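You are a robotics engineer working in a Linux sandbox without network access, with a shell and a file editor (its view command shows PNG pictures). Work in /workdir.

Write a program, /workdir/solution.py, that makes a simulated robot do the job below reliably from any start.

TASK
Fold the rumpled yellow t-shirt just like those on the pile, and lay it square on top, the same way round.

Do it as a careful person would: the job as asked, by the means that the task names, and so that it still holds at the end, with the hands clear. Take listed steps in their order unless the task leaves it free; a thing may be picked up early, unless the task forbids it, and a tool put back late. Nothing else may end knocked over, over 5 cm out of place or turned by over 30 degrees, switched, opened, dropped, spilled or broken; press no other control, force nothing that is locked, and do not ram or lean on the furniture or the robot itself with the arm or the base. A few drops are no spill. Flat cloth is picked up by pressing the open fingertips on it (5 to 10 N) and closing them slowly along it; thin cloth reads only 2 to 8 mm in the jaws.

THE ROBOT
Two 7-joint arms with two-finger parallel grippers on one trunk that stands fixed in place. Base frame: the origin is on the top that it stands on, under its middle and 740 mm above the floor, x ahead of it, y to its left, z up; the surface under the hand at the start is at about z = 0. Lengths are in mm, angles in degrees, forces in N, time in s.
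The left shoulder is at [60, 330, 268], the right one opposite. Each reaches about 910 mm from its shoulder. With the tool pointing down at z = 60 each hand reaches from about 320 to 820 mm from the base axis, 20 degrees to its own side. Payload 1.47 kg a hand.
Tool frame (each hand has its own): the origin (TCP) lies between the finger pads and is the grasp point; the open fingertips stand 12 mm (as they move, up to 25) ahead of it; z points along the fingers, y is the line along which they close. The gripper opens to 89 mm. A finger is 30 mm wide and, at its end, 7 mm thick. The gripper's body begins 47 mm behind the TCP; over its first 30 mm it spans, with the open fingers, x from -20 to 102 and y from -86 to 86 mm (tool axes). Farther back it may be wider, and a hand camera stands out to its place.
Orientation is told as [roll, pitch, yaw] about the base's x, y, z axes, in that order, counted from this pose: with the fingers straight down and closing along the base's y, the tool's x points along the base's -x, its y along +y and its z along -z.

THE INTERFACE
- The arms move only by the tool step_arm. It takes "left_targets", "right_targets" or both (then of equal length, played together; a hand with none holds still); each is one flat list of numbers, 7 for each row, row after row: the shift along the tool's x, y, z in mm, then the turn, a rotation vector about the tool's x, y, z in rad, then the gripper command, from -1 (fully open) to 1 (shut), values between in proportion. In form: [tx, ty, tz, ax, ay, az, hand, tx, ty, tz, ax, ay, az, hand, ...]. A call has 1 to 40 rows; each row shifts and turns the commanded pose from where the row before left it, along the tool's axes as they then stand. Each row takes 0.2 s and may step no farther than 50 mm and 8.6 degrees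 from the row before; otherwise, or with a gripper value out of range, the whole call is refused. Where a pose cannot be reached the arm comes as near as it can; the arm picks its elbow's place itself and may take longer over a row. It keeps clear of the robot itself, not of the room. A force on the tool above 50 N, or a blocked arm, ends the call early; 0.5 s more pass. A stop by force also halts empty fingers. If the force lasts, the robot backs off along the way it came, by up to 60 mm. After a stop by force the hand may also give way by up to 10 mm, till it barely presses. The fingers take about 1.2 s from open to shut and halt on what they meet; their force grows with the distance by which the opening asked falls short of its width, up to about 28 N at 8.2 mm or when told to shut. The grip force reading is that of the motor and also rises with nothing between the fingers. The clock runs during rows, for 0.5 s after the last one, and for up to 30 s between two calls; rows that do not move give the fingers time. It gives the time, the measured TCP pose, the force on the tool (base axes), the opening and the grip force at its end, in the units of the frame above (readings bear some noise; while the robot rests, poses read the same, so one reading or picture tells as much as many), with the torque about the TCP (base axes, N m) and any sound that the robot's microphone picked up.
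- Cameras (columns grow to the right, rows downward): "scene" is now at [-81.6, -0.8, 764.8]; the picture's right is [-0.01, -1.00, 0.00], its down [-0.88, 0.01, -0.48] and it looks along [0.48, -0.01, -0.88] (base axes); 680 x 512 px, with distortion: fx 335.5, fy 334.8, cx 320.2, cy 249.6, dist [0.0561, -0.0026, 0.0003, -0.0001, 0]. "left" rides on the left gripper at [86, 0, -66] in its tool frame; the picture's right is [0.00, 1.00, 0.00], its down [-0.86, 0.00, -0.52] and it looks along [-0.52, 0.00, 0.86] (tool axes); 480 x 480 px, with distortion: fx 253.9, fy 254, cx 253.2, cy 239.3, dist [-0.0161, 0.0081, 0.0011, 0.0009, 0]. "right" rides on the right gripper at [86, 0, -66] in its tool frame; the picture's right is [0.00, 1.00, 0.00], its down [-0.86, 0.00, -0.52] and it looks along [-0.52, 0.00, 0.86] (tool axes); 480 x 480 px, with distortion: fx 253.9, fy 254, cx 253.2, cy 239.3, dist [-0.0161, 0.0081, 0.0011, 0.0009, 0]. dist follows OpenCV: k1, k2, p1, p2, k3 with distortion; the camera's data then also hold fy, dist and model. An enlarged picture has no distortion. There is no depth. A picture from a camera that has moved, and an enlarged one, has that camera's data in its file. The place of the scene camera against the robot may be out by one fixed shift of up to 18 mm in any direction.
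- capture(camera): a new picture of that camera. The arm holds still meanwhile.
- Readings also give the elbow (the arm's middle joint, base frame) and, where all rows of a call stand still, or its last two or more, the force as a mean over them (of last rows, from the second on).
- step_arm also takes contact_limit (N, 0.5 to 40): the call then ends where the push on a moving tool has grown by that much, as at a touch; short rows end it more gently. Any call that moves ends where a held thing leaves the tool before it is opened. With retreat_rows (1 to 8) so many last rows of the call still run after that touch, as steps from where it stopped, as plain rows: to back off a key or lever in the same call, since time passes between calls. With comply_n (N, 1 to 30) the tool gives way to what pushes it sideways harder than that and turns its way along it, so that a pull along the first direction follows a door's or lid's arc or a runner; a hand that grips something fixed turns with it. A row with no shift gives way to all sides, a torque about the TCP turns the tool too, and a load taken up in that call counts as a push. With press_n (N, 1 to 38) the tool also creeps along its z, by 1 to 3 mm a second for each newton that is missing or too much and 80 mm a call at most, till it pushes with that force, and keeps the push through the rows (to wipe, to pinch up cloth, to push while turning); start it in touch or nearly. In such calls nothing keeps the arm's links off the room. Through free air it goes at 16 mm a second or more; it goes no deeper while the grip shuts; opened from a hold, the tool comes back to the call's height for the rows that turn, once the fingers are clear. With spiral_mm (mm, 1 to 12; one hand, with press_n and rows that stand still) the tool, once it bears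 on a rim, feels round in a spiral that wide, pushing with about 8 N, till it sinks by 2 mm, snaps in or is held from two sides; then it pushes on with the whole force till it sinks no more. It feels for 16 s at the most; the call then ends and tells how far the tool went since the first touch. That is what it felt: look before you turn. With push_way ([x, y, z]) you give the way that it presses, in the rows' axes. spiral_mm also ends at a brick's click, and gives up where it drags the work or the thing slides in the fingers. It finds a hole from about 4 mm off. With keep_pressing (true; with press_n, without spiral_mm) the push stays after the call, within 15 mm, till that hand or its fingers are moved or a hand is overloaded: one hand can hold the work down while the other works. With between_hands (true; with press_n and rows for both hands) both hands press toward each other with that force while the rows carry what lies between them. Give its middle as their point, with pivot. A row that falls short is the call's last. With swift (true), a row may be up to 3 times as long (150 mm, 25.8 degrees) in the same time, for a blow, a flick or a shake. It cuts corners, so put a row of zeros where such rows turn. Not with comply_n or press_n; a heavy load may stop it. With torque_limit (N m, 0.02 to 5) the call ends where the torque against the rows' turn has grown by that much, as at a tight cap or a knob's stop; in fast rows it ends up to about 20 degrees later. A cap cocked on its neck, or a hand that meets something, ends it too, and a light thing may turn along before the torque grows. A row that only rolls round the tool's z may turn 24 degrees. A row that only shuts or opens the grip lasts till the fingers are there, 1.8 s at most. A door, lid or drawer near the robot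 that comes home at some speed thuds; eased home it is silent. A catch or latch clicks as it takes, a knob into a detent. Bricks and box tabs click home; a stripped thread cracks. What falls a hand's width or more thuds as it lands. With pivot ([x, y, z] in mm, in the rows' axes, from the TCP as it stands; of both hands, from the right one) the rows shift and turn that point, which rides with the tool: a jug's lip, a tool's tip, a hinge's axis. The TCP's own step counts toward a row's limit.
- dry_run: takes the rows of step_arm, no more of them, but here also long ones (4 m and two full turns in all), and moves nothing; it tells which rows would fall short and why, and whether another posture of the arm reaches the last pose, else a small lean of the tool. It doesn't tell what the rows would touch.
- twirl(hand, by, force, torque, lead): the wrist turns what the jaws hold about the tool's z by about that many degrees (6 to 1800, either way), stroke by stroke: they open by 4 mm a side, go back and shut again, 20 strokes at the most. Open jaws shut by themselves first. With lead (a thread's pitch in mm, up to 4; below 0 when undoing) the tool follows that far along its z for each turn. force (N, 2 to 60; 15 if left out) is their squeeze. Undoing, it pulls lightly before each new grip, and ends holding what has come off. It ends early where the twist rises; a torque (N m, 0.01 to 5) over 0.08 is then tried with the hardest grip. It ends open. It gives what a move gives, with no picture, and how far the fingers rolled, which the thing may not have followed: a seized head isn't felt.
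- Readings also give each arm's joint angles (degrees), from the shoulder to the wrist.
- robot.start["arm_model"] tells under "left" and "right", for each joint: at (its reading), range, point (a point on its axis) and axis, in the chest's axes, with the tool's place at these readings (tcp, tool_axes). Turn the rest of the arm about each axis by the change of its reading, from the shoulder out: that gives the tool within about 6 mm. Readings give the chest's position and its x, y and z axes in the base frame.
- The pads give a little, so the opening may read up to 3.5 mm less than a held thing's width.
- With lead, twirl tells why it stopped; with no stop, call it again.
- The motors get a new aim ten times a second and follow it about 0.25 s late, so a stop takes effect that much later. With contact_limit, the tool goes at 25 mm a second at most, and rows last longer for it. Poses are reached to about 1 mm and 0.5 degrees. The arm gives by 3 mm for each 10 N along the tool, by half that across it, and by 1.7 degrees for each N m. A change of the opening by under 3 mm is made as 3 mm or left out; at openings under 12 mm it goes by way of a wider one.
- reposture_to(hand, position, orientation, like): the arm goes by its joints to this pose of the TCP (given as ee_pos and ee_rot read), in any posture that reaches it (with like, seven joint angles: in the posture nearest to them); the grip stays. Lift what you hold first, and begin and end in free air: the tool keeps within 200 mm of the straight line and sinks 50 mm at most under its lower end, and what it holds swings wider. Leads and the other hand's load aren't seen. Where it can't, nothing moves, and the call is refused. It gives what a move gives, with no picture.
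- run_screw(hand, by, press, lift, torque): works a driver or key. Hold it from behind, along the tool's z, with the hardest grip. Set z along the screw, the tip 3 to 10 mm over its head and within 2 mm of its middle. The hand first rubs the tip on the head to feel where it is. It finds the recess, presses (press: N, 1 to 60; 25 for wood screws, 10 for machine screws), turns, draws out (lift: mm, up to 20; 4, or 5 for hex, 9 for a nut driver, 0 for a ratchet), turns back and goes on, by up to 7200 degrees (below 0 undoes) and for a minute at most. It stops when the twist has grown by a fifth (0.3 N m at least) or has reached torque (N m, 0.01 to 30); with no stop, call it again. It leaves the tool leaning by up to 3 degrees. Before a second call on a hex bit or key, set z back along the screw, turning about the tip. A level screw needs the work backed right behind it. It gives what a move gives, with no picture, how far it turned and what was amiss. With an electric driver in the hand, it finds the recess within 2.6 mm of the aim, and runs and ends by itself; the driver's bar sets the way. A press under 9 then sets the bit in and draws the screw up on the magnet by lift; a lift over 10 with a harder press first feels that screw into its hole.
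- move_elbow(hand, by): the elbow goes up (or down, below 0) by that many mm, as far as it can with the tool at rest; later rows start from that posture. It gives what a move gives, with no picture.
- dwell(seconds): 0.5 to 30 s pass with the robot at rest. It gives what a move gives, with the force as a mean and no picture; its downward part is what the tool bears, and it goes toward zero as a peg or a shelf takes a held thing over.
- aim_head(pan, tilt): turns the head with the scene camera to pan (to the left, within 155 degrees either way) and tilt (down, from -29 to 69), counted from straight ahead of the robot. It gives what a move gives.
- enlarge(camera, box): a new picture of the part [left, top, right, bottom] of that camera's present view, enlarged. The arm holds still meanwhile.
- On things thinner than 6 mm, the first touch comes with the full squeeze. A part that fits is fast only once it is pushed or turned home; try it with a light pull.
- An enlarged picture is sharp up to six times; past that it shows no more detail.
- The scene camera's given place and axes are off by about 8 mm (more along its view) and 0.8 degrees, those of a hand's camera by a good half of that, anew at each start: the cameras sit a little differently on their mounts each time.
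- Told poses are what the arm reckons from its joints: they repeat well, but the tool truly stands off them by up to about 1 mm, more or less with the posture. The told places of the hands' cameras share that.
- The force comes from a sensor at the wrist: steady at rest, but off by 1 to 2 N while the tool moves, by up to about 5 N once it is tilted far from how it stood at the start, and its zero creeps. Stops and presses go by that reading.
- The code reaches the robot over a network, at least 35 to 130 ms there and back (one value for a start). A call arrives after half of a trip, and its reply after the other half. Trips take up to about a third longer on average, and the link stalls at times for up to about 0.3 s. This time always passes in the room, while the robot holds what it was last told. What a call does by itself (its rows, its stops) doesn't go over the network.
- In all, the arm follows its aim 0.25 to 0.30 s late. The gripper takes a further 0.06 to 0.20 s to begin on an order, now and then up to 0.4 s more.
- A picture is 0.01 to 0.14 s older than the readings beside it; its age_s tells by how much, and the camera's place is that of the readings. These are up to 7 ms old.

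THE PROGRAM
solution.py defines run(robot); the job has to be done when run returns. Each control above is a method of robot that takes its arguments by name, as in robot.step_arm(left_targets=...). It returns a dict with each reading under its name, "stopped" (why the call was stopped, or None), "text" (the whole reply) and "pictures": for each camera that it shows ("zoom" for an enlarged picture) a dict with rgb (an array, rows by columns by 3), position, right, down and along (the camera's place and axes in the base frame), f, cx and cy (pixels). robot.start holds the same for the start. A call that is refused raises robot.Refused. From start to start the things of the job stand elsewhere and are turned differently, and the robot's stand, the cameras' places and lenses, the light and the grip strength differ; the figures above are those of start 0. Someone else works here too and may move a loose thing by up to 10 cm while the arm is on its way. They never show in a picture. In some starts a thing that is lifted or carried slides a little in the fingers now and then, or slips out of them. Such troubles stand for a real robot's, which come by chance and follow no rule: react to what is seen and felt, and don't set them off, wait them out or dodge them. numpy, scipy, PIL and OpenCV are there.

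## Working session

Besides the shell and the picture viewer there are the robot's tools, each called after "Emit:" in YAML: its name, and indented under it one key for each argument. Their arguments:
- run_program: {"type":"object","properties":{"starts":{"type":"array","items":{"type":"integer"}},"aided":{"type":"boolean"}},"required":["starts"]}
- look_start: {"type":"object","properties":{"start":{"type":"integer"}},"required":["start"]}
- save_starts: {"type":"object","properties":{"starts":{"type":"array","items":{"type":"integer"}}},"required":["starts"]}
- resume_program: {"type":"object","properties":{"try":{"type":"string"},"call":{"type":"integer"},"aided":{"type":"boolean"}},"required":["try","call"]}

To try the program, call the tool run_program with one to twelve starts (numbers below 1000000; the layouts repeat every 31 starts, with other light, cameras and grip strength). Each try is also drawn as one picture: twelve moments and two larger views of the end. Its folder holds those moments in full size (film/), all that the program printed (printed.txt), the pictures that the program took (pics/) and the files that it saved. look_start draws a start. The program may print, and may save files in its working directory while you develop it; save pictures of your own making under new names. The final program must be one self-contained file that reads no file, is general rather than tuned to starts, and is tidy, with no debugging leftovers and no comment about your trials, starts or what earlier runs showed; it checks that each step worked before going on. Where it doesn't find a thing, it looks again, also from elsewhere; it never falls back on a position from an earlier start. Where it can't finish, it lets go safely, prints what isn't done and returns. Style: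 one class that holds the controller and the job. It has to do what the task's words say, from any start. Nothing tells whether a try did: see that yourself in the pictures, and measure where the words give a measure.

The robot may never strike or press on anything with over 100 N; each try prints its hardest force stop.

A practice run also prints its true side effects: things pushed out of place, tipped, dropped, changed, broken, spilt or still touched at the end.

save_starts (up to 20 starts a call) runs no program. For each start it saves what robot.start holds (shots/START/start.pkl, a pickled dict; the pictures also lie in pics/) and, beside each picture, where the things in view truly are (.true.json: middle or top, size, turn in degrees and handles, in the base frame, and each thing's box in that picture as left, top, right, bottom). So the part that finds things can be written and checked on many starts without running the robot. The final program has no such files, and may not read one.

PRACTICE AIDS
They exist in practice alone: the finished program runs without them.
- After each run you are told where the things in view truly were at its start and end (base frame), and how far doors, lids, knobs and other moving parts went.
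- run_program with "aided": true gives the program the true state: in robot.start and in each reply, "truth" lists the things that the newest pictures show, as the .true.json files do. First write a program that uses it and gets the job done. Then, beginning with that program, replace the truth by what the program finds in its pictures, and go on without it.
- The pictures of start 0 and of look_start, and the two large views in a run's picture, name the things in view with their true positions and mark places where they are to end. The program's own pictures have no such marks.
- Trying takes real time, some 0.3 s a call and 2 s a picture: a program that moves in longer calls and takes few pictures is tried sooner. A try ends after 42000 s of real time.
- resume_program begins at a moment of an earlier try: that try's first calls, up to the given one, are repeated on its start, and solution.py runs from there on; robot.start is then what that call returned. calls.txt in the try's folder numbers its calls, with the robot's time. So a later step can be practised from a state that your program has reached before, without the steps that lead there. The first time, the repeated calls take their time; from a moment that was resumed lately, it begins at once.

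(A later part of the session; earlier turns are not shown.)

```bash
cd /workdir; for d in runs/006_start* runs/009_start*; do echo -n "$d: "; grep -hE "^(hanging)" $d/log.txt $d/printed.txt 2>/dev/null| cut -c9-60 | tr '\n' '|'; echo; done; ls -la runs/009_start30 | head -40; ls runs/009_start30/pics | head -80
```

```text
runs/006_start11: 
runs/006_start12: 
runs/006_start13: 
runs/006_start17: 
runs/006_start20: 
runs/006_start24: 
runs/006_start28: 
runs/006_start3: 
runs/006_start30: 
runs/006_start5: 
runs/006_start8: 
runs/006_start9: 
runs/009_start13: 
runs/009_start15: 439 237.0 0|437 306.0 0|317 429.0 4734|529 291.0 0|497 288.0 0|443 345.0 0|520 252.0 0|368 315.0 0|527 228.0 0|
runs/009_start16: 
runs/009_start18: 438 273.0 0|427 300.0 0|280 453.0 27|432 345.0 6669|544 267.0 0|502 279.0 0|512 342.0 0|300 450.0 72|
runs/009_start2: 465 228.0 0|452 294.0 0|313 447.0 5139|
runs/009_start22: 464 225.0 0|452 309.0 0|294 453.0 3006|276 423.0 5292|544 270.0 36|526 342.0 0|311 438.0 5004|286 381.0 5670|
runs/009_start23: 464 318.0 0|307 435.0 3240|297 375.0 4032|496 237.0 0|468 351.0 0|281 414.0 3096|281 426.0 6345|
runs/009_start25: 396 258.0 0|445 297.0 0|329 429.0 3006|282 441.0 4239|508 261.0 0|518 351.0 0|340 456.0 5040|289 390.0 3249|
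runs/009_start30: 459 243.0 0|448 315.0 0|304 441.0 2538|260 357.0 1773|524 306.0 0|527 333.0 0|316 456.0 0|
runs/009_start4: 466 255.0 0|461 300.0 0|319 456.0 5337|293 393.0 5400|497 243.0 0|422 312.0 0|301 483.0 1395|487 315.0 0|
runs/009_start7: 424 234.0 0|454 309.0 0|321 441.0 6102|270 327.0 6138|468 225.0 0|299 429.0 18|443 348.0 0|312 372.0 5985|270 372.0 2880|
runs/009_start8: 446 228.0 0|323 450.0 0|333 453.0 0|539 315.0 0|532 339.0 0|316 471.0 0|310 447.0 0|
total 30564
drwxr-xr-x  4 agent agent    4096 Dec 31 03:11 .
drwxr-xr-x 40 agent agent    4096 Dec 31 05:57 ..
-rw-r--r--  1 agent agent 2279064 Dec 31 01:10 L02.pkl
-rw-r--r--  1 agent agent 2278943 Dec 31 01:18 L03.pkl
-rw-r--r--  1 agent agent 2279082 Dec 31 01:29 L04.pkl
-rw-r--r--  1 agent agent 2279068 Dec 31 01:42 L05.pkl
-rw-r--r--  1 agent agent 2279075 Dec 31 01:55 L06.pkl
-rw-r--r--  1 agent agent 2279075 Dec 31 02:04 L07.pkl
-rw-r--r--  1 agent agent 2278946 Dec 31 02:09 L08.pkl
-rw-r--r--  1 agent agent 2279074 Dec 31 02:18 L09.pkl
-rw-r--r--  1 agent agent 2279069 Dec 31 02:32 L10.pkl
-rw-r--r--  1 agent agent 2279073 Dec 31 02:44 L11.pkl
-rw-r--r--  1 agent agent 2279084 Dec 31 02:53 L12.pkl
-rw-r--r--  1 agent agent 2279069 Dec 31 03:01 L13.pkl
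-rw-r--r--  1 agent agent 2279003 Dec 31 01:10 P01.pkl
-rw-r--r--  1 agent agent    1947 Jan  1  1970 calls.txt
drwxr-xr-x  2 agent agent    4096 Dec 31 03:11 film
-rw-r--r--  1 agent agent 1517485 Jan  1  1970 film.png
-rw-r--r--  1 agent agent   25046 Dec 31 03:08 log.txt
drwxr-xr-x  2 agent agent    4096 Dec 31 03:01 pics
-rw-r--r--  1 agent agent       0 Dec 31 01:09 printed.txt
-rw-r--r--  1 agent agent   63352 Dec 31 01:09 solution.py
000_left.json
000_left.png
000_right.json
000_right.png
000_scene.json
000_scene.png
005_scene.json
005_scene.png
007_zoom.json
007_zoom.png
009_zoom.json
009_zoom.png
012_zoom.json
012_zoom.png
014_scene.json
014_scene.png
015_scene.json
015_scene.png
016_zoom.json
016_zoom.png
017_scene.json
017_scene.png
018_zoom.json
018_zoom.png
025_zoom.json
025_zoom.png
032_zoom.json
032_zoom.png
034_zoom.json
034_zoom.png
043_zoom.json
043_zoom.png
046_zoom.json
046_zoom.png
055_zoom.json
055_zoom.png
060_zoom.json
060_zoom.png
067_zoom.json
067_zoom.png
072_scene.json
072_scene.png
073_zoom.json
073_zoom.png
080_zoom.json
080_zoom.png
086_zoom.json
086_zoom.png
089_zoom.json
089_zoom.png
096_zoom.json
096_zoom.png
099_zoom.json
099_zoom.png
106_zoom.json
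106_zoom.png
111_zoom.json
111_zoom.png
118_zoom.json
118_zoom.png
125_zoom.json
125_zoom.png
```

```bash
cd /workdir; cat runs/009_start30/log.txt | cut -c1-220 | head -230
```

```text
t=11.8 {'swift': True} rows=5 
     l [420, 230, 150, -18, 33, -81, 0] at [420.1, 231.0, 149.6] miss 1.1 F [0.2, -0.5, -0.1] w 0.0 22.4 q [37, 23, -62, 153, 93, 106, -113]
     r [420, -230, 150, 18, 33, 81, 0] at [421.7, -231.0, 149.9] miss 2.0 F [-0.3, -0.2, 0.4] w 0.0 21.3 q [39, 25, -64, 152, 94, 108, -114]
zoom ([[370.0, 122.0, 1.0], [320.0, 166.0, 1.0], [288.0, 194.0, 5.0], [436.0, 73.0, 1.0]], [316.0, 232.0, 1.0], 0.24)
fingertip left 0.9787786 -10 -9
fingertip right 0.96290535 -9 4
t=13.4 {'swift': True} rows=2 
     l [325, 125, 140, -13, 30, -86, 0] at [324.3, 125.2, 140.1] miss 0.7 F [0.5, -0.4, 0.1] w 0.0 22.3 q [53, -22, -50, 165, 73, 50, -68]
     r [325, -125, 140, 13, 30, 86, 0] at [326.6, -125.6, 139.3] miss 1.8 F [-0.3, 0.0, 0.3] w 0.0 20.9 q [57, -22, -53, 165, 72, 49, -68]
zoom ([[370.0, 122.0, 1.0], [320.0, 166.0, 1.0], [288.0, 194.0, 5.0], [436.0, 73.0, 1.0]], [316.0, 232.0, 1.0], 0.24)
fingertip left 0.92536527 -10 -3
fingertip right 0.8038683 -9 8
t=14.9 {'swift': True} rows=2 
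     l [430, 90, 130, -21, 27, -91, 0] at [430.5, 90.5, 129.9] miss 0.7 F [0.3, -0.3, 0.1] w 0.0 22.6 q [48, 32, -46, 150, 118, 111, -111]
     r [430, -90, 130, 21, 27, 91, 0] at [432.1, -90.3, 130.1] miss 2.1 F [-0.3, 0.0, 0.1] w 0.0 21.6 q [49, 33, -46, 149, 118, 111, -111]
zoom ([[370.0, 122.0, 1.0], [320.0, 166.0, 1.0], [288.0, 194.0, 5.0], [436.0, 73.0, 1.0]], [316.0, 232.0, 1.0], 0.24)
fingertip left 0.95395124 -10 -9
fingertip right 0.9470109 -9 3
calibration [ 0.6 -0.5 -0.1  0.5 -1.   1.5  1.1 -1.5  0.3 -1.5 -1.   1.3  0.5 -0.4
  0.4  0.3 -0.3 -0.7] [ 5.278e+00 -4.463e+00  5.149e+00  3.000e-03 -3.000e-03 -7.000e-03]
t=18.3 {'swift': True} rows=6 
     l [370, 340, 330, 0, 0, 0, 50] at [370.2, 339.7, 329.6] miss 0.5 F [0.0, 0.2, -0.5] w 50.0 0.0 q [3, -33, -4, 130, -2, 83, 0]
     r [370, -340, 330, 0, 0, 0, 50] at [367.6, -340.7, 326.6] miss 4.2 F [0.0, 0.2, 0.0] w 50.4 0.0 q [3, -34, -4, 131, -2, 82, 0]
edge 0.0 215 451.5
edge 90.0 286 601.5
edge 180.0 25 160.5
edge 270.0 292 595.5
pile [ 365.3 -323.    27.8] 0.91 daisy [ 325. -343.]
zoom ([[370.0, 122.0, 1.0], [320.0, 166.0, 1.0], [288.0, 194.0, 5.0], [436.0, 73.0, 1.0]], [316.0, 232.0, 1.0], 0.24)
pile [ 362.9 -328.    26.7] 0.9 daisy [ 324. -344.]
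dump P01
place [280.  96.   0.] 94 [ 53.  50.  44. 126.  80. 132. 111.]
variant 4 A -3 25 90
place [220. -12.   8.] 126 [ 37.  44. 279.  69. 102.  39.  52.  61.  52. 167.]
place [664.  84. 180.] 1588 [ 42.  42.  85.  36.  18.  36.  36.  40.  21. 134.]
zoom ([[370.0, 122.0, 1.0], [320.0, 166.0, 1.0], [288.0, 194.0, 5.0], [436.0, 73.0, 1.0]], [316.0, 232.0, 1.0], 0.24)
dump L02
take {'right': [285.0, 229.0, 31.0, -40.0, -0.0, 0.0, 50.0]} 211
t=24.2 {'swift': True} rows=11 
     r [285, 229, 31, -40, 0, 0, 50] at [285.7, 227.3, 29.9] miss 1.9 F [0.0, 0.2, 0.0] w 50.4 0.0 q [41, 45, 33, 94, -30, 50, 126]
t=28.4 {'press_n': 7} rows=6 
     r [285, 229, 31, -40, 0, 0, 0] at [285.1, 229.0, 26.0] miss 4.5 F [-0.8, -1.0, 7.2] w 4.4 27.8 q [42, 46, 32, 93, -30, 50, 126]
place [388.  60. -90.] 36 [ 45.  78. 123. 112.]
t=32.5 {'swift': True} rows=17 
     r [388, 60, 560, 90, 0, 0, 0] at [390.6, 57.8, 554.6] miss 6.4 F [0.5, -0.2, -0.7] w 4.4 28.2 q [5, 16, 64, 54, -19, 103, -31]
t=36.0  rows=14 
     r [388, -270, 250, 90, 0, 1, 0] at [387.5, -267.9, 248.6] miss 2.6 F [-0.1, 0.1, -0.3] w 4.0 27.8 q [-24, -32, 29, 139, 17, 70, -94]
zoom ([[355.0, 9.0, 2.0], [372.0, -42.0, 2.0], [394.0, -236.0, 70.0], [347.0, -223.0, 14.0]], [386.0, -249.0, 225.0], 0.24)
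dump L03
take {'left': [368.0, -4.0, 31.0, -45.0, -0.0, 0.0, 50.0]} 24
t=39.7 {'swift': True} rows=9 
     l [368, -4, 31, -45, 0, 0, 50] at [367.3, -2.9, 30.4] miss 1.5 F [-0.1, 0.0, 0.0] w 50.0 0.0 q [27, 18, 20, 132, -11, 31, 10]
t=44.2 {'press_n': 7} rows=6 
     l [368, -4, 31, -45, 0, 0, 0] at [368.9, -5.8, 27.4] miss 3.6 F [-1.0, 0.0, 7.4] w 3.6 27.7 q [27, 19, 20, 132, -12, 31, 11]
t=47.2 {'swift': True} rows=11 
     l [480, 260, 520, -90, 0, 0, 0] at [481.7, 260.5, 516.5] miss 3.9 F [-0.1, 0.1, -0.4] w 3.6 27.8 q [7, 3, 2, 64, 0, 114, -80]
     r [480, -68, 520, 90, 0, 0, 0] at [480.3, -68.8, 520.2] miss 0.8 F [0.0, -0.1, -0.6] w 4.0 27.8 q [-5, 17, 54, 52, -16, 110, -49]
t=51.0 {'contact_limit': 3} rows=24 STOP stopped in row 16 (right hand): the force on the tool changed by as much as was asked; the
     l [480, 376, 520, -90, 0, 0, 0] at [480.4, 325.4, 518.2] miss 50.6 F [0.0, -1.9, -0.3] w 3.6 28.3 q [2, 1, -2, 66, 0, 113, -89]
     r [480, -184, 520, 90, 0, 0, 0] at [480.4, -133.9, 520.4] miss 50.1 F [0.1, 2.3, -0.4] w 4.0 27.9 q [-10, 16, 52, 51, -15, 117, -56]
zoom ([[481.0, 343.0, 492.0], [492.0, 196.0, 275.0], [472.0, -112.0, 336.0], [447.0, 72.0, 335.0]], [479.0, -116.0, 496.0], 0.17)
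hanging 459 243.0 0
place [280. 108.   0.] 117 [ 66.  50.  49. 193. 113. 184. 158.]
t=55.8 {'swift': True} rows=18 
     l [280, 334, 36, -70, 0, 0, 0] at [278.7, 333.3, 35.3] miss 1.4 F [-0.3, -1.2, 0.0] w 3.1 27.8 q [0, -25, -1, 179, -1, 26, -71]
     r [280, -118, 36, 70, 0, 0, 0] at [278.5, -117.1, 36.1] miss 1.7 F [0.3, 1.4, 0.0] w 4.0 28.1 q [-12, -11, 61, 162, 23, 26, -43]
zoom ([[273.0, 350.0, 8.0], [520.0, 208.0, 11.0], [433.0, -118.0, 8.0], [413.0, 97.0, 1.0]], [284.0, -99.0, 12.0], 0.51)
dump L04
match [ 388.  284. -116.] 464 {'hem': 1, 'sleeve': 0, 'cuff': 1, 'any': 1} {'left': np.float64(3.1028655820224884), 'right': np.float64(408.92257846817495)}
t=57.7  rows=1 
     l [280, 334, 36, -70, 0, 0, 45] at [278.6, 333.1, 35.7] miss 1.5 F [-0.3, 0.0, -0.3] w 45.1 0.1 q [0, -25, -1, 179, 0, 26, -71]
take {'left': [508.0, 207.0, 30.0, 26.0, 0.0, 0.0, 50.0]} 45
t=60.6 {'swift': True} rows=11 
     l [508, 207, 30, 26, 0, 0, 50] at [507.0, 206.4, 30.8] miss 1.4 F [-0.1, -0.1, -0.1] w 51.2 0.1 q [-4, 20, 18, 130, -11, 32, 49]
t=69.1 {'press_n': 7} rows=6 
     l [508, 207, 30, 26, 0, 0, 0] at [508.3, 206.4, 26.9] miss 3.7 F [-1.4, 1.2, 6.2] w 4.0 9.0 q [-3, 20, 18, 129, -12, 32, 49]
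t=71.8 {'swift': True} rows=10 
     l [480, 287, 520, 90, 0, 0, 0] at [475.5, 289.5, 515.4] miss 6.9 F [-0.2, -0.4, -0.8] w 3.6 8.2 q [-10, 0, 15, 68, 0, 112, 96]
     r [480, -95, 520, 90, 0, 0, 0] at [479.7, -96.7, 520.0] miss 1.8 F [0.1, 0.0, -0.3] w 4.0 27.6 q [-3, 15, 46, 52, -13, 112, -54]
t=74.2 {'contact_limit': 3} rows=18 STOP stopped in row 9 (right hand): the force on the tool changed by as much as was asked; the 
     l [480, 376, 520, 90, 0, 0, 0] at [477.6, 320.2, 518.5] miss 55.9 F [-0.1, -2.7, -0.6] w 3.6 8.5 q [-12, 0, 13, 67, 0, 112, 91]
     r [480, -184, 520, 90, 0, 0, 0] at [479.0, -127.8, 520.5] miss 56.2 F [0.0, 2.6, -0.5] w 4.0 28.0 q [-6, 15, 45, 52, -12, 116, -57]
zoom ([[460.0, 219.0, 231.0], [477.0, 325.0, 506.0], [479.0, -1.0, 365.0], [435.0, -80.0, 262.0]], [478.0, -109.0, 497.0], 0.14)
hanging 448 315.0 0
place [280.  96.   0.] 94 [ 54.  50.  44. 142.  87. 140. 119.]
t=79.3 {'swift': True} rows=21 
     l [280, 316, 36, 110, 0, 0, 0] at [277.2, 318.8, 36.3] miss 4.0 F [0.3, -2.8, 0.1] w 3.6 8.2 q [-5, -26, 12, 179, 12, 27, 106]
     r [280, -124, 36, 70, 0, 0, 0] at [278.1, -126.2, 37.1] miss 3.3 F [0.2, 2.6, 0.1] w 4.0 27.9 q [-6, -12, 54, 163, 22, 26, -42]
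zoom ([[533.0, 223.0, 2.0], [275.0, 323.0, 24.0], [410.0, -2.0, 9.0], [496.0, -97.0, 1.0]], [284.0, -108.0, 13.0], 0.59)
dump L05
match [ 388.  268. -109.] 454 {'hem': 1, 'sleeve': 0, 'cuff': 1, 'any': 1} {'left': np.float64(-11.717244455100548), 'right': np.float64(408.446017681279)}
t=81.3  rows=1 
     r [278, -126, 37, 70, 0, 0, 45] at [278.1, -126.5, 37.1] miss 0.3 F [0.1, -0.2, 0.0] w 45.6 0.0 q [-6, -12, 54, 163, 22, 26, -42]
take {'right': [522.0, 213.0, 30.0, 32.0, 0.0, 0.0, 50.0]} 213
t=84.4 {'swift': True} rows=10 
     r [522, 213, 30, 32, 0, 0, 50] at [522.8, 211.9, 28.3] miss 2.3 F [0.1, -0.2, 0.2] w 48.3 0.0 q [36, 67, 30, 51, -30, 66, 29]
t=92.4 {'press_n': 7} rows=6 
     r [522, 213, 28, 32, 0, 0, 0] at [522.1, 215.3, 26.9] miss 3.0 F [-1.5, -0.3, 7.0] w 4.4 7.0 q [36, 68, 30, 51, -30, 65, 29]
t=96.2 {'swift': True} rows=14 
     l [480, 221, 520, 90, 0, 0, 0] at [482.0, 219.3, 519.4] miss 2.8 F [-0.3, 0.2, -0.4] w 3.6 8.1 q [-5, 6, 23, 60, -3, 115, 107]
     r [480, -29, 520, -90, 0, 0, 0] at [476.6, -25.2, 516.1] miss 6.5 F [0.2, 0.3, -0.8] w 4.4 6.4 q [28, 13, 12, 54, -4, 104, 128]
t=98.4 {'contact_limit': 3} rows=32 STOP stopped in row 8 (left hand): the force on the tool changed by as much as was asked; the c
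     l [480, 376, 520, 90, 0, 0, 0] at [481.6, 248.9, 519.7] miss 127.1 F [-0.3, -1.9, -0.2] w 3.6 8.2 q [-8, 4, 20, 62, -2, 114, 102]
     r [480, -184, 520, -90, 0, 0, 0] at [476.7, -55.2, 517.0] miss 128.9 F [0.0, 2.1, -0.3] w 4.4 6.6 q [26, 13, 11, 52, -4, 109, 125]
zoom ([[479.0, -66.0, 493.0], [481.0, 254.0, 507.0], [418.0, 158.0, 184.0], [511.0, -48.0, 185.0]], [479.0, 100.0, 105.0], 0.11)
hanging 304 441.0 2538
place [220. -12.   8.] 126 [ 37.  44. 279.  69. 102.  39.  52.  61.  52. 167.]
t=104.9 {'swift': True} rows=27 
     l [213, 137, 36, 98, 0, 0, 0] at [213.9, 139.5, 36.2] miss 3.1 F [0.7, -1.9, 0.6] w 3.6 8.0 q [22, -22, 38, 173, 29, 28, 130]
     r [254, -157, 36, -108, 0, 0, 0] at [255.4, -159.0, 36.3] miss 2.6 F [-0.1, 2.1, 0.6] w 4.4 6.5 q [28, -16, 17, 171, 10, 24, 143]
t=106.6  rows=1 
     l [214, 140, 36, 98, 0, 0, 45] at [212.8, 139.8, 35.9] miss 1.2 F [-0.1, 0.1, -0.2] w 44.3 0.0 q [22, -22, 38, 173, 30, 28, 130]
     r [255, -159, 36, -108, 1, 0, 45] at [255.4, -158.9, 36.2] miss 0.1 F [0.1, -0.2, -0.2] w 44.7 0.1 q [28, -16, 16, 171, 10, 24, 142]
t=109.4 {'swift': True} rows=8 
     l [370, 340, 330, 0, 0, 0, 50] at [368.9, 340.2, 328.9] miss 1.6 F [-0.1, 0.0, -0.1] w 50.8 0.1 q [30, -37, -22, 130, -13, 85, 12]
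     r [370, -340, 330, 0, 0, 0, 50] at [372.3, -339.5, 329.3] miss 2.5 F [0.0, 0.0, -0.2] w 50.8 0.0 q [42, -39, -30, 129, -19, 87, 19]
zoom ([[258.0, -171.0, 6.0], [218.0, 92.0, 44.0], [462.0, 111.0, 1.0], [544.0, -99.0, 18.0]], [592.0, 50.0, 2.0], 0.64)
dump L06
flat [237. -61.  10.] 3 0.865 0.0
take {'left': [222.0, 85.0, 30.0, -35.0, -0.0, 0.0, 50.0], 'right': [266.0, -154.0, 30.0, 55.0, -0.0, -0.0, 50.0]} 199
t=112.0 {'swift': True} rows=8 
     l [222, 85, 30, -35, 0, 0, 50] at [220.8, 84.4, 29.6] miss 1.8 F [-0.2, 0.2, 0.0] w 50.8 0.0 q [55, -7, 2, 165, 1, 22, 21]
     r [266, -154, 30, 55, 0, 0, 50] at [266.8, -154.1, 31.5] miss 1.2 F [-0.1, -0.1, 0.4] w 50.8 0.2 q [69, -13, -34, 169, -19, 24, -2]
t=115.3 {'press_n': 7} rows=6 
     l [222, 85, 30, -35, 0, 0, 0] at [222.5, 82.2, 26.8] miss 4.5 F [-1.0, -0.4, 7.4] w 7.6 21.8 q [54, -6, 2, 165, 1, 20, 21]
     r [266, -154, 30, 55, 0, 0, 0] at [267.4, -152.2, 29.0] miss 2.9 F [-1.1, 1.4, 7.2] w 5.2 19.1 q [70, -12, -35, 169, -18, 22, -2]
t=118.4 {'swift': True} rows=11 
     l [480, 208, 520, -90, 0, 0, 0] at [481.2, 206.7, 516.3] miss 4.1 F [-0.3, 0.1, -0.5] w 6.7 20.5 q [45, 7, -34, 60, 4, 114, -76]
     r [480, -16, 520, 90, 0, 0, 0] at [478.9, -14.4, 516.2] miss 4.2 F [-0.2, -0.4, 0.1] w 4.4 17.6 q [68, 17, -46, 53, 15, 104, -60]
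t=120.4 {'contact_limit': 3} rows=34 STOP stopped in row 6 (right hand): the force on the tool changed by as much as was asked; the 
     l [480, 376, 520, -90, 0, 0, 0] at [481.2, 227.0, 516.3] miss 149.1 F [-0.1, -2.4, -0.2] w 6.7 19.9 q [44, 5, -34, 62, 3, 114, -79]
     r [480, -184, 520, 90, 0, 0, 0] at [479.4, -33.2, 516.5] miss 150.8 F [-0.2, 2.3, -0.3] w 4.4 17.6 q [65, 18, -45, 52, 15, 107, -62]
zoom ([[483.0, -46.0, 499.0], [484.0, 236.0, 532.0], [439.0, 191.0, 225.0], [518.0, -19.0, 226.0]], [503.0, 119.0, 149.0], 0.12)
hanging 260 357.0 1773
Starting over: the hands do not hold the hem's corners.
t=123.9  rows=13 
     l [340, 226, 70, -90, 0, 0, 0] at [338.6, 226.9, 72.1] miss 2.6 F [0.1, -3.7, -0.2] w 6.7 20.6 q [44, -18, -27, 163, -14, 34, -60]
     r [340, -34, 70, 90, 0, 0, 0] at [340.0, -37.5, 71.7] miss 3.8 F [0.0, 3.6, 0.1] w 4.4 17.6 q [86, 5, -39, 142, 5, 35, -47]
t=125.5  rows=1 
     l [339, 227, 72, -90, 0, 0, 45] at [338.6, 228.1, 70.9] miss 1.7 F [0.0, 0.2, -0.4] w 44.7 0.0 q [44, -17, -27, 163, -14, 34, -60]
     r [340, -38, 72, 90, 0, 0, 45] at [340.1, -38.5, 70.6] miss 1.5 F [0.1, -0.1, 0.2] w 44.3 0.1 q [86, 5, -39, 142, 5, 35, -48]
t=128.1 {'swift': True} rows=7 
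     l [370, 340, 330, 0, 0, 0, 50] at [370.6, 339.8, 329.5] miss 0.8 F [-0.1, 0.2, -0.3] w 50.8 0.1 q [17, -34, -14, 130, -8, 83, 6]
     r [370, -340, 330, 0, 0, 0, 50] at [369.3, -341.1, 328.4] miss 2.1 F [0.0, -0.1, 0.2] w 50.4 0.2 q [44, -41, -32, 130, -20, 87, 20]
place [220. -12.   8.] 126 [ 37.  44. 279.  69. 102.  39.  52.  61.  52. 167.]
place [664.  84. 180.] 1588 [ 42.  42.  85.  36.  18.  36.  36.  40.  21. 134.]
zoom ([[273.0, 19.0, 7.0], [296.0, 271.0, 2.0], [388.0, 204.0, 1.0], [463.0, -18.0, 16.0]], [500.0, 120.0, 2.0], 0.37)
dump L07
take {'right': [311.0, 258.0, 30.0, -62.0, -0.0, 0.0, 50.0]} 223
t=131.9 {'swift': True} rows=11 
     r [311, 258, 30, -62, 0, 0, 50] at [311.5, 259.0, 31.9] miss 1.5 F [0.3, 0.2, 0.3] w 50.4 0.1 q [68, 46, -1, 82, 1, 52, 128]
t=135.4 {'press_n': 7} rows=6 
     r [311, 258, 30, -62, 0, 0, 0] at [312.0, 260.9, 25.9] miss 5.3 F [-1.0, -1.0, 6.6] w 4.4 18.0 q [68, 47, -1, 81, 2, 51, 128]
place [388.  60. -90.] 36 [ 45.  78. 123. 112.]
t=139.9 {'swift': True} rows=19 
     r [388, 60, 560, 90, 0, 0, 0] at [386.2, 58.6, 554.4] miss 6.0 F [0.2, 0.0, -0.7] w 4.0 17.1 q [39, 8, 14, 56, -3, 100, -39]
t=143.4  rows=14 
     r [388, -270, 250, 90, 1, 1, 0] at [386.6, -269.4, 249.9] miss 1.5 F [0.2, -0.1, 0.2] w 4.0 17.1 q [23, -30, -11, 141, -5, 67, -75]
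zoom ([[408.0, -194.0, 37.0], [388.0, -282.0, 228.0], [396.0, -133.0, 1.0], [465.0, 93.0, 13.0]], [328.0, -30.0, 2.0], 0.38)
dump L08
take {'left': [474.0, 76.0, 30.0, 35.0, 0.0, 0.0, 50.0]} 38
t=146.0 {'swift': True} rows=8 
     l [474, 76, 30, 35, 0, 0, 50] at [472.8, 76.6, 28.6] miss 2.1 F [0.2, 0.2, 0.2] w 51.2 0.0 q [25, 22, 6, 125, -4, 34, 70]
t=150.4 {'press_n': 7} rows=6 
     l [474, 76, 29, 35, 0, 0, 0] at [477.0, 74.7, 27.2] miss 4.0 F [0.6, -0.4, 6.7] w 4.0 28.0 q [25, 23, 6, 125, -5, 33, 70]
t=153.9 {'swift': True} rows=10 
     l [480, 298, 520, 90, 0, 0, 0] at [480.5, 297.8, 514.5] miss 5.5 F [-0.2, 0.0, -0.5] w 4.0 27.7 q [12, 2, -7, 66, 0, 113, 94]
     r [480, -106, 520, 90, 0, 0, 0] at [479.4, -107.1, 518.9] miss 1.6 F [0.0, -0.1, -0.1] w 4.0 17.0 q [28, 11, 0, 54, 0, 112, -62]
t=157.4 {'contact_limit': 3} rows=16 STOP stopped in row 14 (right hand): the force on the tool changed by as much as was asked; the
     l [480, 376, 520, 90, 0, 0, 0] at [480.2, 357.6, 519.2] miss 18.4 F [-0.2, -2.2, -0.7] w 4.0 28.1 q [7, 2, -11, 64, 0, 114, 86]
     r [480, -184, 520, 90, 0, 0, 0] at [478.4, -165.9, 518.9] miss 18.2 F [0.1, 2.1, -0.2] w 4.0 17.0 q [23, 8, -2, 57, 1, 115, -69]
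zoom ([[514.0, 56.0, 338.0], [479.0, -179.0, 498.0], [463.0, -28.0, 228.0], [479.0, 362.0, 500.0]], [462.0, 214.0, 307.0], 0.18)
hanging 524 306.0 0
place [268. 132.   0.] 174 [ 55.  48.  47. 162.  81. 151. 132.]
t=162.8 {'swift': True} rows=21 
     l [268, 390, 36, 110, 0, 0, 0] at [271.6, 390.5, 34.3] miss 3.9 F [0.0, -1.7, -0.3] w 3.6 27.4 q [-8, -25, -13, 179, -13, 26, 102]
     r [268, -126, 36, 70, 0, 0, 0] at [267.0, -127.1, 37.8] miss 2.8 F [0.2, 1.9, 0.1] w 4.0 17.4 q [34, -10, 12, 165, 5, 24, -29]
zoom ([[442.0, 88.0, 12.0], [264.0, -140.0, 17.0], [535.0, 4.0, 3.0], [269.0, 394.0, 15.0]], [456.0, 250.0, 3.0], 0.58)
dump L09
match [126.  -6.  37.] 581 {'hem': 0, 'sleeve': 1, 'cuff': 1, 'any': 1} {'left': np.float64(355.05264742247107), 'right': np.float64(39.08782753110607)}
t=165.5  rows=1 
     r [267, -127, 38, 70, 0, 0, 45] at [267.0, -126.3, 37.5] miss 0.9 F [-0.1, -0.2, 0.1] w 45.6 0.0 q [34, -9, 12, 165, 5, 24, -28]
take {'right': [522.0, 8.0, 30.0, 136.0, 0.0, -0.0, 50.0]} 211
t=168.0 {'swift': True} rows=9 
     r [522, 8, 30, 136, 0, 0, 50] at [521.6, 7.0, 30.4] miss 0.9 F [0.1, 0.0, 0.4] w 48.3 0.0 q [32, 34, 5, 104, -4, 42, -97]
t=177.9 {'press_n': 7} rows=6 
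     r [522, 8, 30, 136, 0, 0, 0] at [523.5, 8.4, 26.6] miss 4.4 F [0.0, -0.8, 6.1] w 4.0 4.3 q [31, 35, 5, 103, -4, 41, -97]
t=180.5 {'swift': True} rows=9 
     l [480, 317, 520, 90, 0, 0, 0] at [479.6, 318.4, 520.8] miss 1.3 F [-0.4, 0.1, -0.6] w 3.6 28.5 q [6, 2, -5, 65, 0, 114, 92]
     r [480, -125, 520, 90, 0, 0, 0] at [479.7, -123.4, 517.3] miss 3.4 F [0.0, 0.0, 0.2] w 3.6 3.7 q [26, 12, 0, 53, 0, 114, -64]
t=183.5 {'contact_limit': 3} rows=13 STOP stopped in row 12 (left hand): the force on the tool changed by as much as was asked; the 
     l [480, 376, 520, 90, 0, 0, 0] at [479.6, 360.6, 520.2] miss 15.4 F [0.0, -2.6, -0.5] w 3.6 28.3 q [3, 2, -8, 65, 0, 113, 86]
     r [480, -184, 520, 90, 0, 0, 0] at [480.0, -166.6, 517.9] miss 17.5 F [0.1, 2.6, 0.0] w 3.6 3.6 q [23, 9, -2, 56, 0, 115, -69]
zoom ([[470.0, 267.0, 237.0], [477.0, -23.0, 199.0], [481.0, -164.0, 498.0], [479.0, 365.0, 501.0]], [473.0, 104.0, 428.0], 0.12)
hanging 527 333.0 0
place [268. 132.   0.] 174 [ 51.  48.  45. 134.  69. 136. 118.]
t=188.9 {'swift': True} rows=22 
     l [268, 392, 36, 110, 0, 0, 0] at [268.0, 390.8, 36.2] miss 1.1 F [0.4, -1.6, -0.3] w 3.6 27.4 q [-10, -26, -11, 179, -10, 27, 100]
     r [268, -128, 36, 70, 0, 0, 0] at [266.2, -127.9, 37.3] miss 2.6 F [0.2, 1.9, 0.2] w 3.6 3.7 q [33, -10, 13, 166, 6, 24, -29]
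zoom ([[516.0, 316.0, 4.0], [566.0, 6.0, 6.0], [268.0, -125.0, 17.0], [265.0, 395.0, 17.0]], [348.0, 139.0, 6.0], 0.66)
dump L10
match [547. 164. 187.] 663 {'hem': 2, 'sleeve': 0, 'cuff': 0, 'any': 1} {'left': np.float64(247.8957488567915), 'right': np.float64(316.5027450262772)}
t=190.9  rows=1 
     l [268, 392, 36, 110, 0, 0, 45] at [268.5, 391.6, 36.2] miss 0.9 F [-0.2, 0.2, -0.1] w 44.3 0.1 q [-10, -26, -11, 179, -10, 27, 100]
     r [266, -128, 37, 70, 0, 0, 45] at [266.2, -128.2, 36.8] miss 0.6 F [0.0, 0.0, 0.2] w 44.7 0.1 q [33, -10, 13, 166, 6, 24, -30]
take {'left': [510.0, 299.0, 30.0, 58.0, 0.0, 0.0, 50.0], 'right': [559.0, 20.0, 31.0, 151.0, 0.0, -0.0, 50.0]} 218
t=193.6 {'swift': True} rows=10 
     l [510, 299, 30, 58, 0, 0, 50] at [510.7, 299.2, 31.4] miss 1.5 F [-0.3, 0.5, -0.3] w 50.8 0.0 q [11, 17, -7, 133, 4, 31, 60]
     r [559, 20, 31, 151, 0, 0, 50] at [558.3, 19.7, 29.5] miss 1.0 F [0.2, -0.2, 0.4] w 50.8 0.2 q [29, 41, 7, 92, -6, 47, -112]
t=202.2 {'press_n': 7} rows=6 
     l [510, 299, 30, 58, 0, 0, 0] at [512.1, 299.5, 27.2] miss 4.2 F [-0.6, 0.5, 7.2] w 4.4 28.2 q [11, 18, -7, 133, 5, 30, 59]
     r [559, 20, 31, 151, 0, 0, 0] at [558.7, 20.6, 24.5] miss 6.1 F [-1.1, -0.7, 6.3] w 2.7 7.6 q [29, 42, 7, 92, -7, 47, -112]
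t=204.8 {'swift': True} rows=10 
     l [480, 230, 520, 90, 0, 0, 0] at [478.4, 228.3, 516.2] miss 4.4 F [0.0, -0.1, -1.3] w 4.4 28.2 q [16, 4, -3, 63, 0, 113, 104]
     r [480, -38, 520, 90, 0, 0, 0] at [478.6, -38.4, 514.3] miss 5.9 F [0.4, 0.4, -1.4] w 2.7 7.0 q [33, 12, 2, 56, -1, 104, -55]
t=207.0 {'contact_limit': 3} rows=30 STOP stopped in row 7 (left hand): the force on the tool changed by as much as was asked; the c
     l [480, 376, 520, 90, 0, 0, 0] at [479.7, 253.6, 516.7] miss 122.4 F [-0.3, -2.5, -0.3] w 4.4 27.9 q [14, 2, -4, 64, 0, 113, 100]
     r [480, -184, 520, 90, 0, 0, 0] at [478.6, -62.6, 515.5] miss 121.5 F [0.1, 2.4, 0.0] w 2.7 7.1 q [31, 13, 2, 53, 0, 108, -57]
zoom ([[481.0, 285.0, 491.0], [480.0, -56.0, 503.0], [497.0, -53.0, 150.0], [496.0, 285.0, 183.0]], [480.0, 139.0, 108.0], 0.12)
hanging 316 456.0 0
place [664.  84. 180.] 1588 [ 42.  42.  85.  36.  18.  36.  36.  40.  21. 134.]
t=213.9 {'swift': True} rows=29 
     l [650, 238, 36, 50, 0, 0, 0] at [648.4, 240.4, 35.6] miss 2.8 F [-0.5, -2.3, -0.3] w 4.4 27.8 q [14, 38, -7, 96, 6, 46, 55]
     r [650, -70, 36, 130, 0, 0, 0] at [647.0, -71.7, 36.3] miss 3.5 F [0.1, 2.4, 0.0] w 2.7 7.4 q [26, 47, -3, 81, 3, 53, -107]
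t=215.6  rows=1 
     l [648, 240, 36, 50, 0, 0, 45] at [649.0, 241.0, 35.1] miss 1.0 F [-0.2, 0.3, -0.1] w 44.7 0.1 q [15, 38, -7, 97, 6, 46, 55]
     r [647, -72, 36, 130, -1, 0, 45] at [648.6, -74.3, 35.7] miss 3.1 F [0.0, 0.0, 0.4] w 45.1 0.0 q [26, 47, -3, 81, 3, 53, -108]
t=218.6 {'swift': True} rows=9 
     l [370, 340, 330, 0, 0, 0, 50] at [369.2, 340.1, 328.6] miss 1.6 F [-0.2, 0.4, -0.1] w 50.8 0.1 q [14, -34, -11, 131, -7, 83, 5]
     r [370, -340, 330, 0, 0, 0, 50] at [370.0, -339.5, 330.7] miss 0.9 F [0.1, 0.0, 0.1] w 51.2 0.0 q [16, -34, -13, 130, -7, 84, 6]
```

```bash
cd /workdir; grep -B9 -A1 "did not get" runs/009_start2/log.txt | cut -c1-260; echo; cat runs/013_start30/log.txt | cut -c1-230; cat dev/p1.py | head -40; grep -m3 -A6 -i "short" runs/005_start4/printed.txt | cut -c1-400 | head -20
```

```text
dump L02
take {'right': [274.0, 269.0, 30.0, -73.0, -0.0, 0.0, 50.0]} 286
t=22.6 {'swift': True} rows=11 
     r [274, 269, 30, -73, 0, 0, 50] at [273.0, 269.1, 30.1] miss 0.9 F [-0.2, 0.1, 0.5] w 49.7 0.1 q [48, 50, 30, 83, -28, 55, 159]
t=27.5 {'press_n': 7} rows=6 
     r [274, 269, 30, -73, 0, 0, 0] at [272.8, 270.7, 25.4] miss 5.5 F [-1.2, -0.1, 6.0] w 4.0 28.1 q [49, 51, 30, 82, -28, 54, 160]
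place [352. 156. -90.] 306 [ 39.  40. 121. 104.]
t=29.4 {'swift': True} rows=20 
     r [352, 156, 560, 90, 0, 0, 0] at [281.9, 258.7, 266.3] miss 318.9 F [-0.4, 0.0, -0.1] w 4.0 27.4 q [47, 38, 37, 64, -22, 85, 138]
Starting over: a hand did not get to its place.
t=31.2  rows=1 
--
t=121.2 {'contact_limit': 3} rows=32 STOP stopped in row 9 (right hand): the force on the tool changed by as much as was asked; the 
     l [514, 433, 520, 80, 0, 0, 0] at [492.2, 311.6, 520.1] miss 123.3 F [-0.9, -2.1, -0.3] w 3.6 9.3 q [-10, 4, 14, 62, -1, 114, 83]
     r [416, -118, 520, -99, 0, 0, 0] at [436.5, 4.1, 517.1] miss 124.3 F [-0.2, 2.6, 0.1] w 4.0 8.0 q [34, 14, 11, 52, -3, 108, 142]
zoom ([[436.0, -4.0, 496.0], [493.0, 319.0, 499.0], [440.0, 283.0, 206.0], [467.0, 36.0, 188.0]], [461.0, 180.0, 115.0], 0.12)
hanging 313 447.0 5139
place [184.  72.   0.] 4148 [  7.  27. 251.  29. 111.   2.  33.  85.  33. 139.]
t=128.3 {'swift': True} rows=27 
     l [198, 224, 36, 113, 0, 0, 0] at [219.6, 224.0, 43.8] miss 23.1 F [-0.3, -1.9, 0.3] w 3.6 9.4 q [58, -43, -43, 181, -43, 42, 175]
     r [198, -80, 36, -89, 0, 0, 0] at [213.7, -83.8, 43.4] miss 17.9 F [0.1, 2.7, 0.7] w 4.0 8.4 q [37, -11, 24, 165, 10, 27, 143]
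Starting over: a hand did not get to its place.
t=131.0  rows=1 

edge 0.0 216 451.5
edge 90.0 280 601.5
edge 180.0 26 298.5
edge 270.0 291 595.5
place [280.  96.   0.] 94 [ 53.  50.  44. 126.  80. 132. 111.]
under 1 31.758482484151088
t=223.4 {'swift': True} rows=10 
     r [648, 20, 31, -5, 0, 0, 50] at [649.7, 19.1, 31.4] miss 1.9 F [-0.4, -0.3, 0.1] w 51.2 0.1 q [30, 57, 1, 64, -1, 59, 36]
     l [272, 52, 30, -5, 0, 0, 50] at [269.8, 53.1, 31.0] miss 1.9 F [-0.2, 0.2, -0.1] w 50.4 0.0 q [28, 2, 24, 154, -2, 24, 49]
t=228.1 {'press_n': 7} rows=9 
     r [648, 20, 30, -5, 0, 0, 0] at [651.8, 20.8, 27.0] miss 5.1 F [-0.4, -0.2, 7.1] w 4.0 27.6 q [30, 57, 1, 63, -1, 58, 36]
     l [272, 52, 30, -5, 0, 0, 0] at [271.4, 51.1, 27.4] miss 3.2 F [0.4, 1.4, 7.6] w 3.6 27.4 q [28, 3, 24, 154, -3, 24, 50]
t=232.9  rows=20 
     r [651, 2, 31, -5, 4, 45, 0] at [648.2, 0.4, 25.4] miss 6.6 F [-0.3, 0.2, 1.2] w 4.0 28.1 q [-6, 54, 35, 93, 33, 28, -10]
     l [266, 36, 31, -5, 4, 45, 0] at [264.1, 37.1, 27.6] miss 4.5 F [-0.3, 0.6, -0.2] w 3.6 28.3 q [36, 35, 34, 115, -34, 83, 86]
t=234.2  rows=3 
     l [264, 37, 36, -5, 4, 45, 24] at [264.7, 37.0, 36.2] miss 0.6 F [-0.4, 0.4, -0.3] w 23.5 0.1 q [36, 34, 34, 115, -34, 84, 86]
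     r [648, 0, 34, -5, 4, 44, 24] at [648.5, 0.3, 34.2] miss 0.4 F [-0.3, -0.2, 0.4] w 23.9 0.1 q [-6, 53, 35, 93, 33, 28, -10]
t=235.5  rows=3 
     l [261, 6, 68, -5, 4, 45, 24] at [261.3, 5.1, 68.7] miss 0.8 F [-0.5, 0.1, -0.1] w 23.5 0.2 q [39, 35, 35, 108, -32, 91, 84]
     r [646, -31, 66, -5, 4, 44, 24] at [645.3, -31.1, 66.1] miss 0.3 F [-0.3, -0.2, 0.6] w 23.9 0.1 q [-11, 47, 36, 97, 34, 32, -10]
t=238.3 {'swift': True} rows=7 
     l [370, 340, 330, 0, 0, 0, 50] at [369.4, 337.4, 330.8] miss 2.8 F [-0.3, 0.1, -0.1] w 50.4 0.0 q [12, -34, -10, 130, -6, 83, 4]
     r [370, -340, 330, 0, 0, 0, 50] at [368.8, -339.1, 330.3] miss 1.5 F [-0.2, 0.1, 0.4] w 50.4 0.0 q [-29, -36, 20, 130, 12, 84, -14]
zoom ([[675.0, 249.0, 2.0], [662.0, 56.0, 2.0], [332.0, 181.0, 3.0], [379.0, 261.0, 1.0]], [245.0, 116.0, 2.0], 0.69)
dump L01
edges
[-146. -146. -147. -147. -148. -147. -147. -148. -168. -171. -174. -164.
 -118.]
[99. 98. 95. 95. 94. 95. 95. 96. 92. 93. 94. 96. 97.]
under -1 145.35138167015714
t=242.4 {'swift': True} rows=11 
     r [655, 169, 29, 26, 0, 0, 50] at [655.5, 169.8, 29.9] miss 1.2 F [-0.5, 0.0, 2.9] w 50.4 0.1 q [25, 72, 33, 50, -40, 49, 29]
     l [285, 208, 30, -5, 0, 0, 50] at [285.0, 208.9, 31.3] miss 1.3 F [-0.1, 0.3, -0.3] w 50.4 0.1 q [22, -15, 7, 172, 5, 23, 20]
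t=250.9 {'press_n': 7} rows=9 
     r [655, 169, 29, 26, 0, 0, 0] at [658.4, 170.1, 30.1] miss 3.7 F [0.6, -0.8, 7.5] w 3.6 11.5 q [26, 72, 33, 48, -40, 49, 28]
     l [285, 208, 30, -5, 0, 0, 0] at [287.7, 208.0, 27.0] miss 4.2 F [-1.9, 1.1, 12.7] w 4.0 27.6 q [22, -13, 8, 172, 4, 21, 21]
t=255.4  rows=19 
     r [651, 170, 33, 26, -4, -45, 0] at [649.3, 170.9, 30.8] miss 3.2 F [-0.3, -0.4, 2.7] w 3.6 11.1 q [44, 76, 14, 37, -54, 63, 44]
     l [282, 215, 31, -5, -4, -45, 0] at [280.7, 216.8, 27.6] miss 4.3 F [-0.3, -0.2, 0.0] w 4.0 27.8 q [49, -4, -53, 167, 65, 46, -68]
t=256.7  rows=3 
     l [281, 217, 36, -5, -4, -45, 24] at [280.1, 216.5, 36.8] miss 0.9 F [0.1, 0.0, -0.1] w 23.9 0.1 q [47, -9, -52, 168, 60, 44, -63]
     r [649, 171, 39, 26, -4, -45, 24] at [649.0, 170.1, 35.7] miss 3.8 F [-0.2, -0.2, 0.8] w 23.5 0.1 q [44, 75, 14, 37, -54, 63, 44]
t=258.0  rows=3 
     l [284, 248, 68, -5, -4, -45, 24] at [282.8, 249.2, 68.4] miss 1.5 F [0.1, -0.2, 0.0] w 23.9 0.1 q [34, -21, -51, 169, 37, 47, -50]
     r [624, 180, 72, 26, -4, -45, 24] at [622.8, 179.7, 71.1] miss 1.8 F [-0.5, 0.2, -0.2] w 23.5 0.1 q [45, 70, 16, 40, -52, 68, 42]
t=261.2 {'swift': True} rows=8 
     l [370, 340, 330, 0, 0, 0, 50] at [368.5, 340.6, 329.8] miss 1.6 F [-0.2, 0.1, -0.1] w 50.0 0.1 q [10, -34, -9, 130, -5, 83, 3]
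     r [370, -340, 330, 0, 0, 0, 50] at [371.4, -339.3, 331.6] miss 2.2 F [-0.2, 0.0, 0.2] w 50.0 0.0 q [-6, -33, 3, 130, 2, 83, -4]
zoom ([[662.0, 128.0, 2.0], [661.0, 62.0, 2.0], [334.0, 187.0, 4.0], [305.0, 94.0, 8.0]], [242.0, 127.0, 2.0], 0.5)
dump L02
edges
[-74. -76. -77. -78. -80. -81. -81. -82. -81. -83. -86. -89. -89.]
[96. 96. 97. 95. 96. 95. 95. 94. 92. 91. 92. 92. 93.]
cross 132.78892932222232 40.20025974484447
t=265.0 {'swift': True} rows=10 
     r [452, 54, 34, -95, 2, 18, 50] at [451.2, 53.3, 33.9] miss 1.5 F [-0.1, 0.0, 0.5] w 50.0 0.1 q [13, 30, 29, 123, -2, 19, 133]
     l [462, 167, 34, 85, -2, -18, 50] at [460.4, 165.9, 34.5] miss 2.1 F [-0.1, 0.4, 0.6] w 50.0 0.1 q [9, 13, 8, 138, 34, 29, 72]
t=273.4 {'press_n': 7} rows=9 
     r [452, 54, 34, -95, 2, 18, 0] at [453.2, 56.8, 31.6] miss 3.7 F [-1.3, -0.4, 7.3] w 7.6 21.3 q [14, 30, 28, 122, -2, 18, 134]
     l [460, 166, 34, 85, -2, -18, 0] at [461.9, 163.5, 31.9] miss 3.7 F [0.3, -0.1, 7.4] w 6.3 13.4 q [9, 14, 9, 138, 35, 28, 71]
t=276.3  rows=7 
     r [382, 58, 248, -95, 2, 18, 0] at [382.1, 57.1, 245.2] miss 3.3 F [-0.1, 1.3, 0.0] w 6.7 19.5 q [7, -5, 38, 123, 19, 49, 129]
     l [393, 175, 248, 85, -2, -18, 0] at [393.4, 174.6, 244.7] miss 3.7 F [-0.3, -1.1, -0.5] w 6.3 12.8 q [8, -23, 6, 139, 23, 64, 89]
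zoom ([[390.0, 139.0, 28.0], [381.0, 87.0, 27.0], [394.0, 147.0, 70.0], [377.0, 101.0, 60.0]], [366.0, 109.0, 32.0], 0.11)
t=281.2  rows=16 
     r [434, 54, 43, -95, 12, 17, 0] at [433.7, 53.0, 43.3] miss 0.9 F [-0.2, 1.2, 1.5] w 6.7 19.9 q [21, 24, 21, 131, -20, 7, 154]
     l [464, 168, 38, 85, -41, -14, 0] at [463.9, 168.1, 38.7] miss 1.0 F [-0.7, -0.7, 0.5] w 5.2 27.6 q [6, 39, 6, 98, 18, 82, 88]
t=282.5  rows=3 
     l [464, 168, 48, 85, -41, -14, 30] at [463.7, 168.3, 48.7] miss 0.6 F [-0.3, 0.3, 0.1] w 30.4 0.2 q [6, 38, 6, 98, 18, 84, 88]
     r [434, 54, 48, -95, 12, 17, 30] at [433.7, 52.2, 48.4] miss 1.6 F [-0.2, -0.1, 0.4] w 30.0 0.0 q [20, 23, 22, 131, -20, 8, 153]
t=284.6  rows=3 
     l [493, 178, 81, 85, -41, -14, 30] at [493.2, 177.3, 81.4] miss 1.3 F [-0.5, 0.1, 0.0] w 30.4 0.2 q [5, 40, 5, 89, 17, 91, 89]
     r [425, 41, 90, -95, 12, 17, 30] at [424.8, 39.7, 90.4] miss 1.0 F [-0.3, 0.1, 0.2] w 30.0 0.1 q [12, 15, 31, 135, -11, 13, 147]
t=287.5 {'swift': True} rows=7 
     l [370, 340, 330, 0, 0, 0, 50] at [369.5, 340.3, 331.1] miss 1.2 F [-0.2, 0.3, -0.3] w 50.0 0.1 q [0, -33, -2, 130, -1, 83, -1]
     r [370, -340, 330, 0, 0, 0, 50] at [369.8, -339.6, 330.8] miss 0.9 F [-0.3, 0.1, 0.4] w 49.6 0.0 q [7, -33, -6, 130, -4, 83, 2]
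zoom ([[275.0, 151.0, 5.0], [286.0, 84.0, 9.0], [310.0, 150.0, 13.0], [289.0, 107.0, 17.0]], [262.0, 111.0, 2.0], 0.28)
dump L03
bundle [364.6 117.  178. ] [224. 196.]


class Probe(Logged):
    @staticmethod
    def reach_lean(hand,points): return np.zeros(points.shape[:-1]+(2,))
    def first_short(s,h,path):
        rows=s.targets(h,np.array(path))
        t=s.robot.dry_run(**{h+'_targets':rows})['text']
        return t
    def job(s):
        import re
        for h in HANDS: s.pose[h]=s.parked(h); s.adopt(h)
        R=[200,180,170,160,150,140,130,120,110,100,90]
        t0=time.time()
        for az in(-15,35):
          for tw in(0,90,-90,160):
            out=[]
            for ln in(-10,0,10,20,30,40):
                P=lambda r,z,l=ln,t=tw:np.r_[SHOULDER['right']+r*unit(az),z,az+t,-l*unit(az),10]
                path=[P(380,330,0,tw/2),P(380,330,0),P(300,220)]+[P(r,100) for r in R]
                t=s.first_short('right',path); m=re.search(r'rows? (\d+)',t.split('short')[-1] if 'short' in t else '')
                m=re.search(r'short: rows? (\d+)[^(]*\(([^)]*)',t)
                out.append((ln,([380,380,300]+R)[int(m[1])-1],m[2][-42:]) if m else (ln,t[:40]))
            print('right az',az,'tw',tw,out)
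        for p in([161,-316],[187,-371],[202,-355],[174,-205]):
          for hd in(0,-90,-180):
            out=[]
            for ln in((0,0),(0,-25),(-15,-20),(-25,0),(15,-25)):
                P=lambda dx,z,f=1:np.r_[p[0]+dx,p[1],z,hd,np.array(ln)*f,10]
                path=[np.r_[400,0,330,hd/2,0,-15,10],np.r_[p[0]+200,p[1],300,hd,0,-35,10],P(100,200),P(40,110),P(20,100),P(0,100)]
                t=s.first_short('left',path); m=re.search(r'short: rows? (\d+)[^(]*\(([^)]*)',t)
                out.append((ln,m[1],m[2][-36:]) if m else (ln,'ok'))
            print('left',p,hd,out)
        print(t, time.time()-t0, t0)
def run(robot): Probe(robot).job()
     120 360  row 1, 2 (row 1: the arm would meet the robot's body; short by 25.0 mm and 2.0 degrees; no clear posture reaches the last pose from here)
120 ..jX11Xj.....11111111
     170 360  row 2 (row 2: the arm would meet the robot's body; short by 185.0 mm and 0.0 degrees; no clear posture reaches the last pose from here; it does with the tool turned by [-13.0, 7.0, 0.0] degrees about th
170 ...jXXj......X1111111
     220 360  row 2 (row 2: joint 2, 4 at its end (1 is at the shoulder); short by 21.0 mm and 0.0 degrees; another posture of the arm reaches the last pose)
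220 ....jj..........11111
280 ................11111
350 ..............X111111
450 ..............1111111
550 .............11111111
650 ...........1111111111
```

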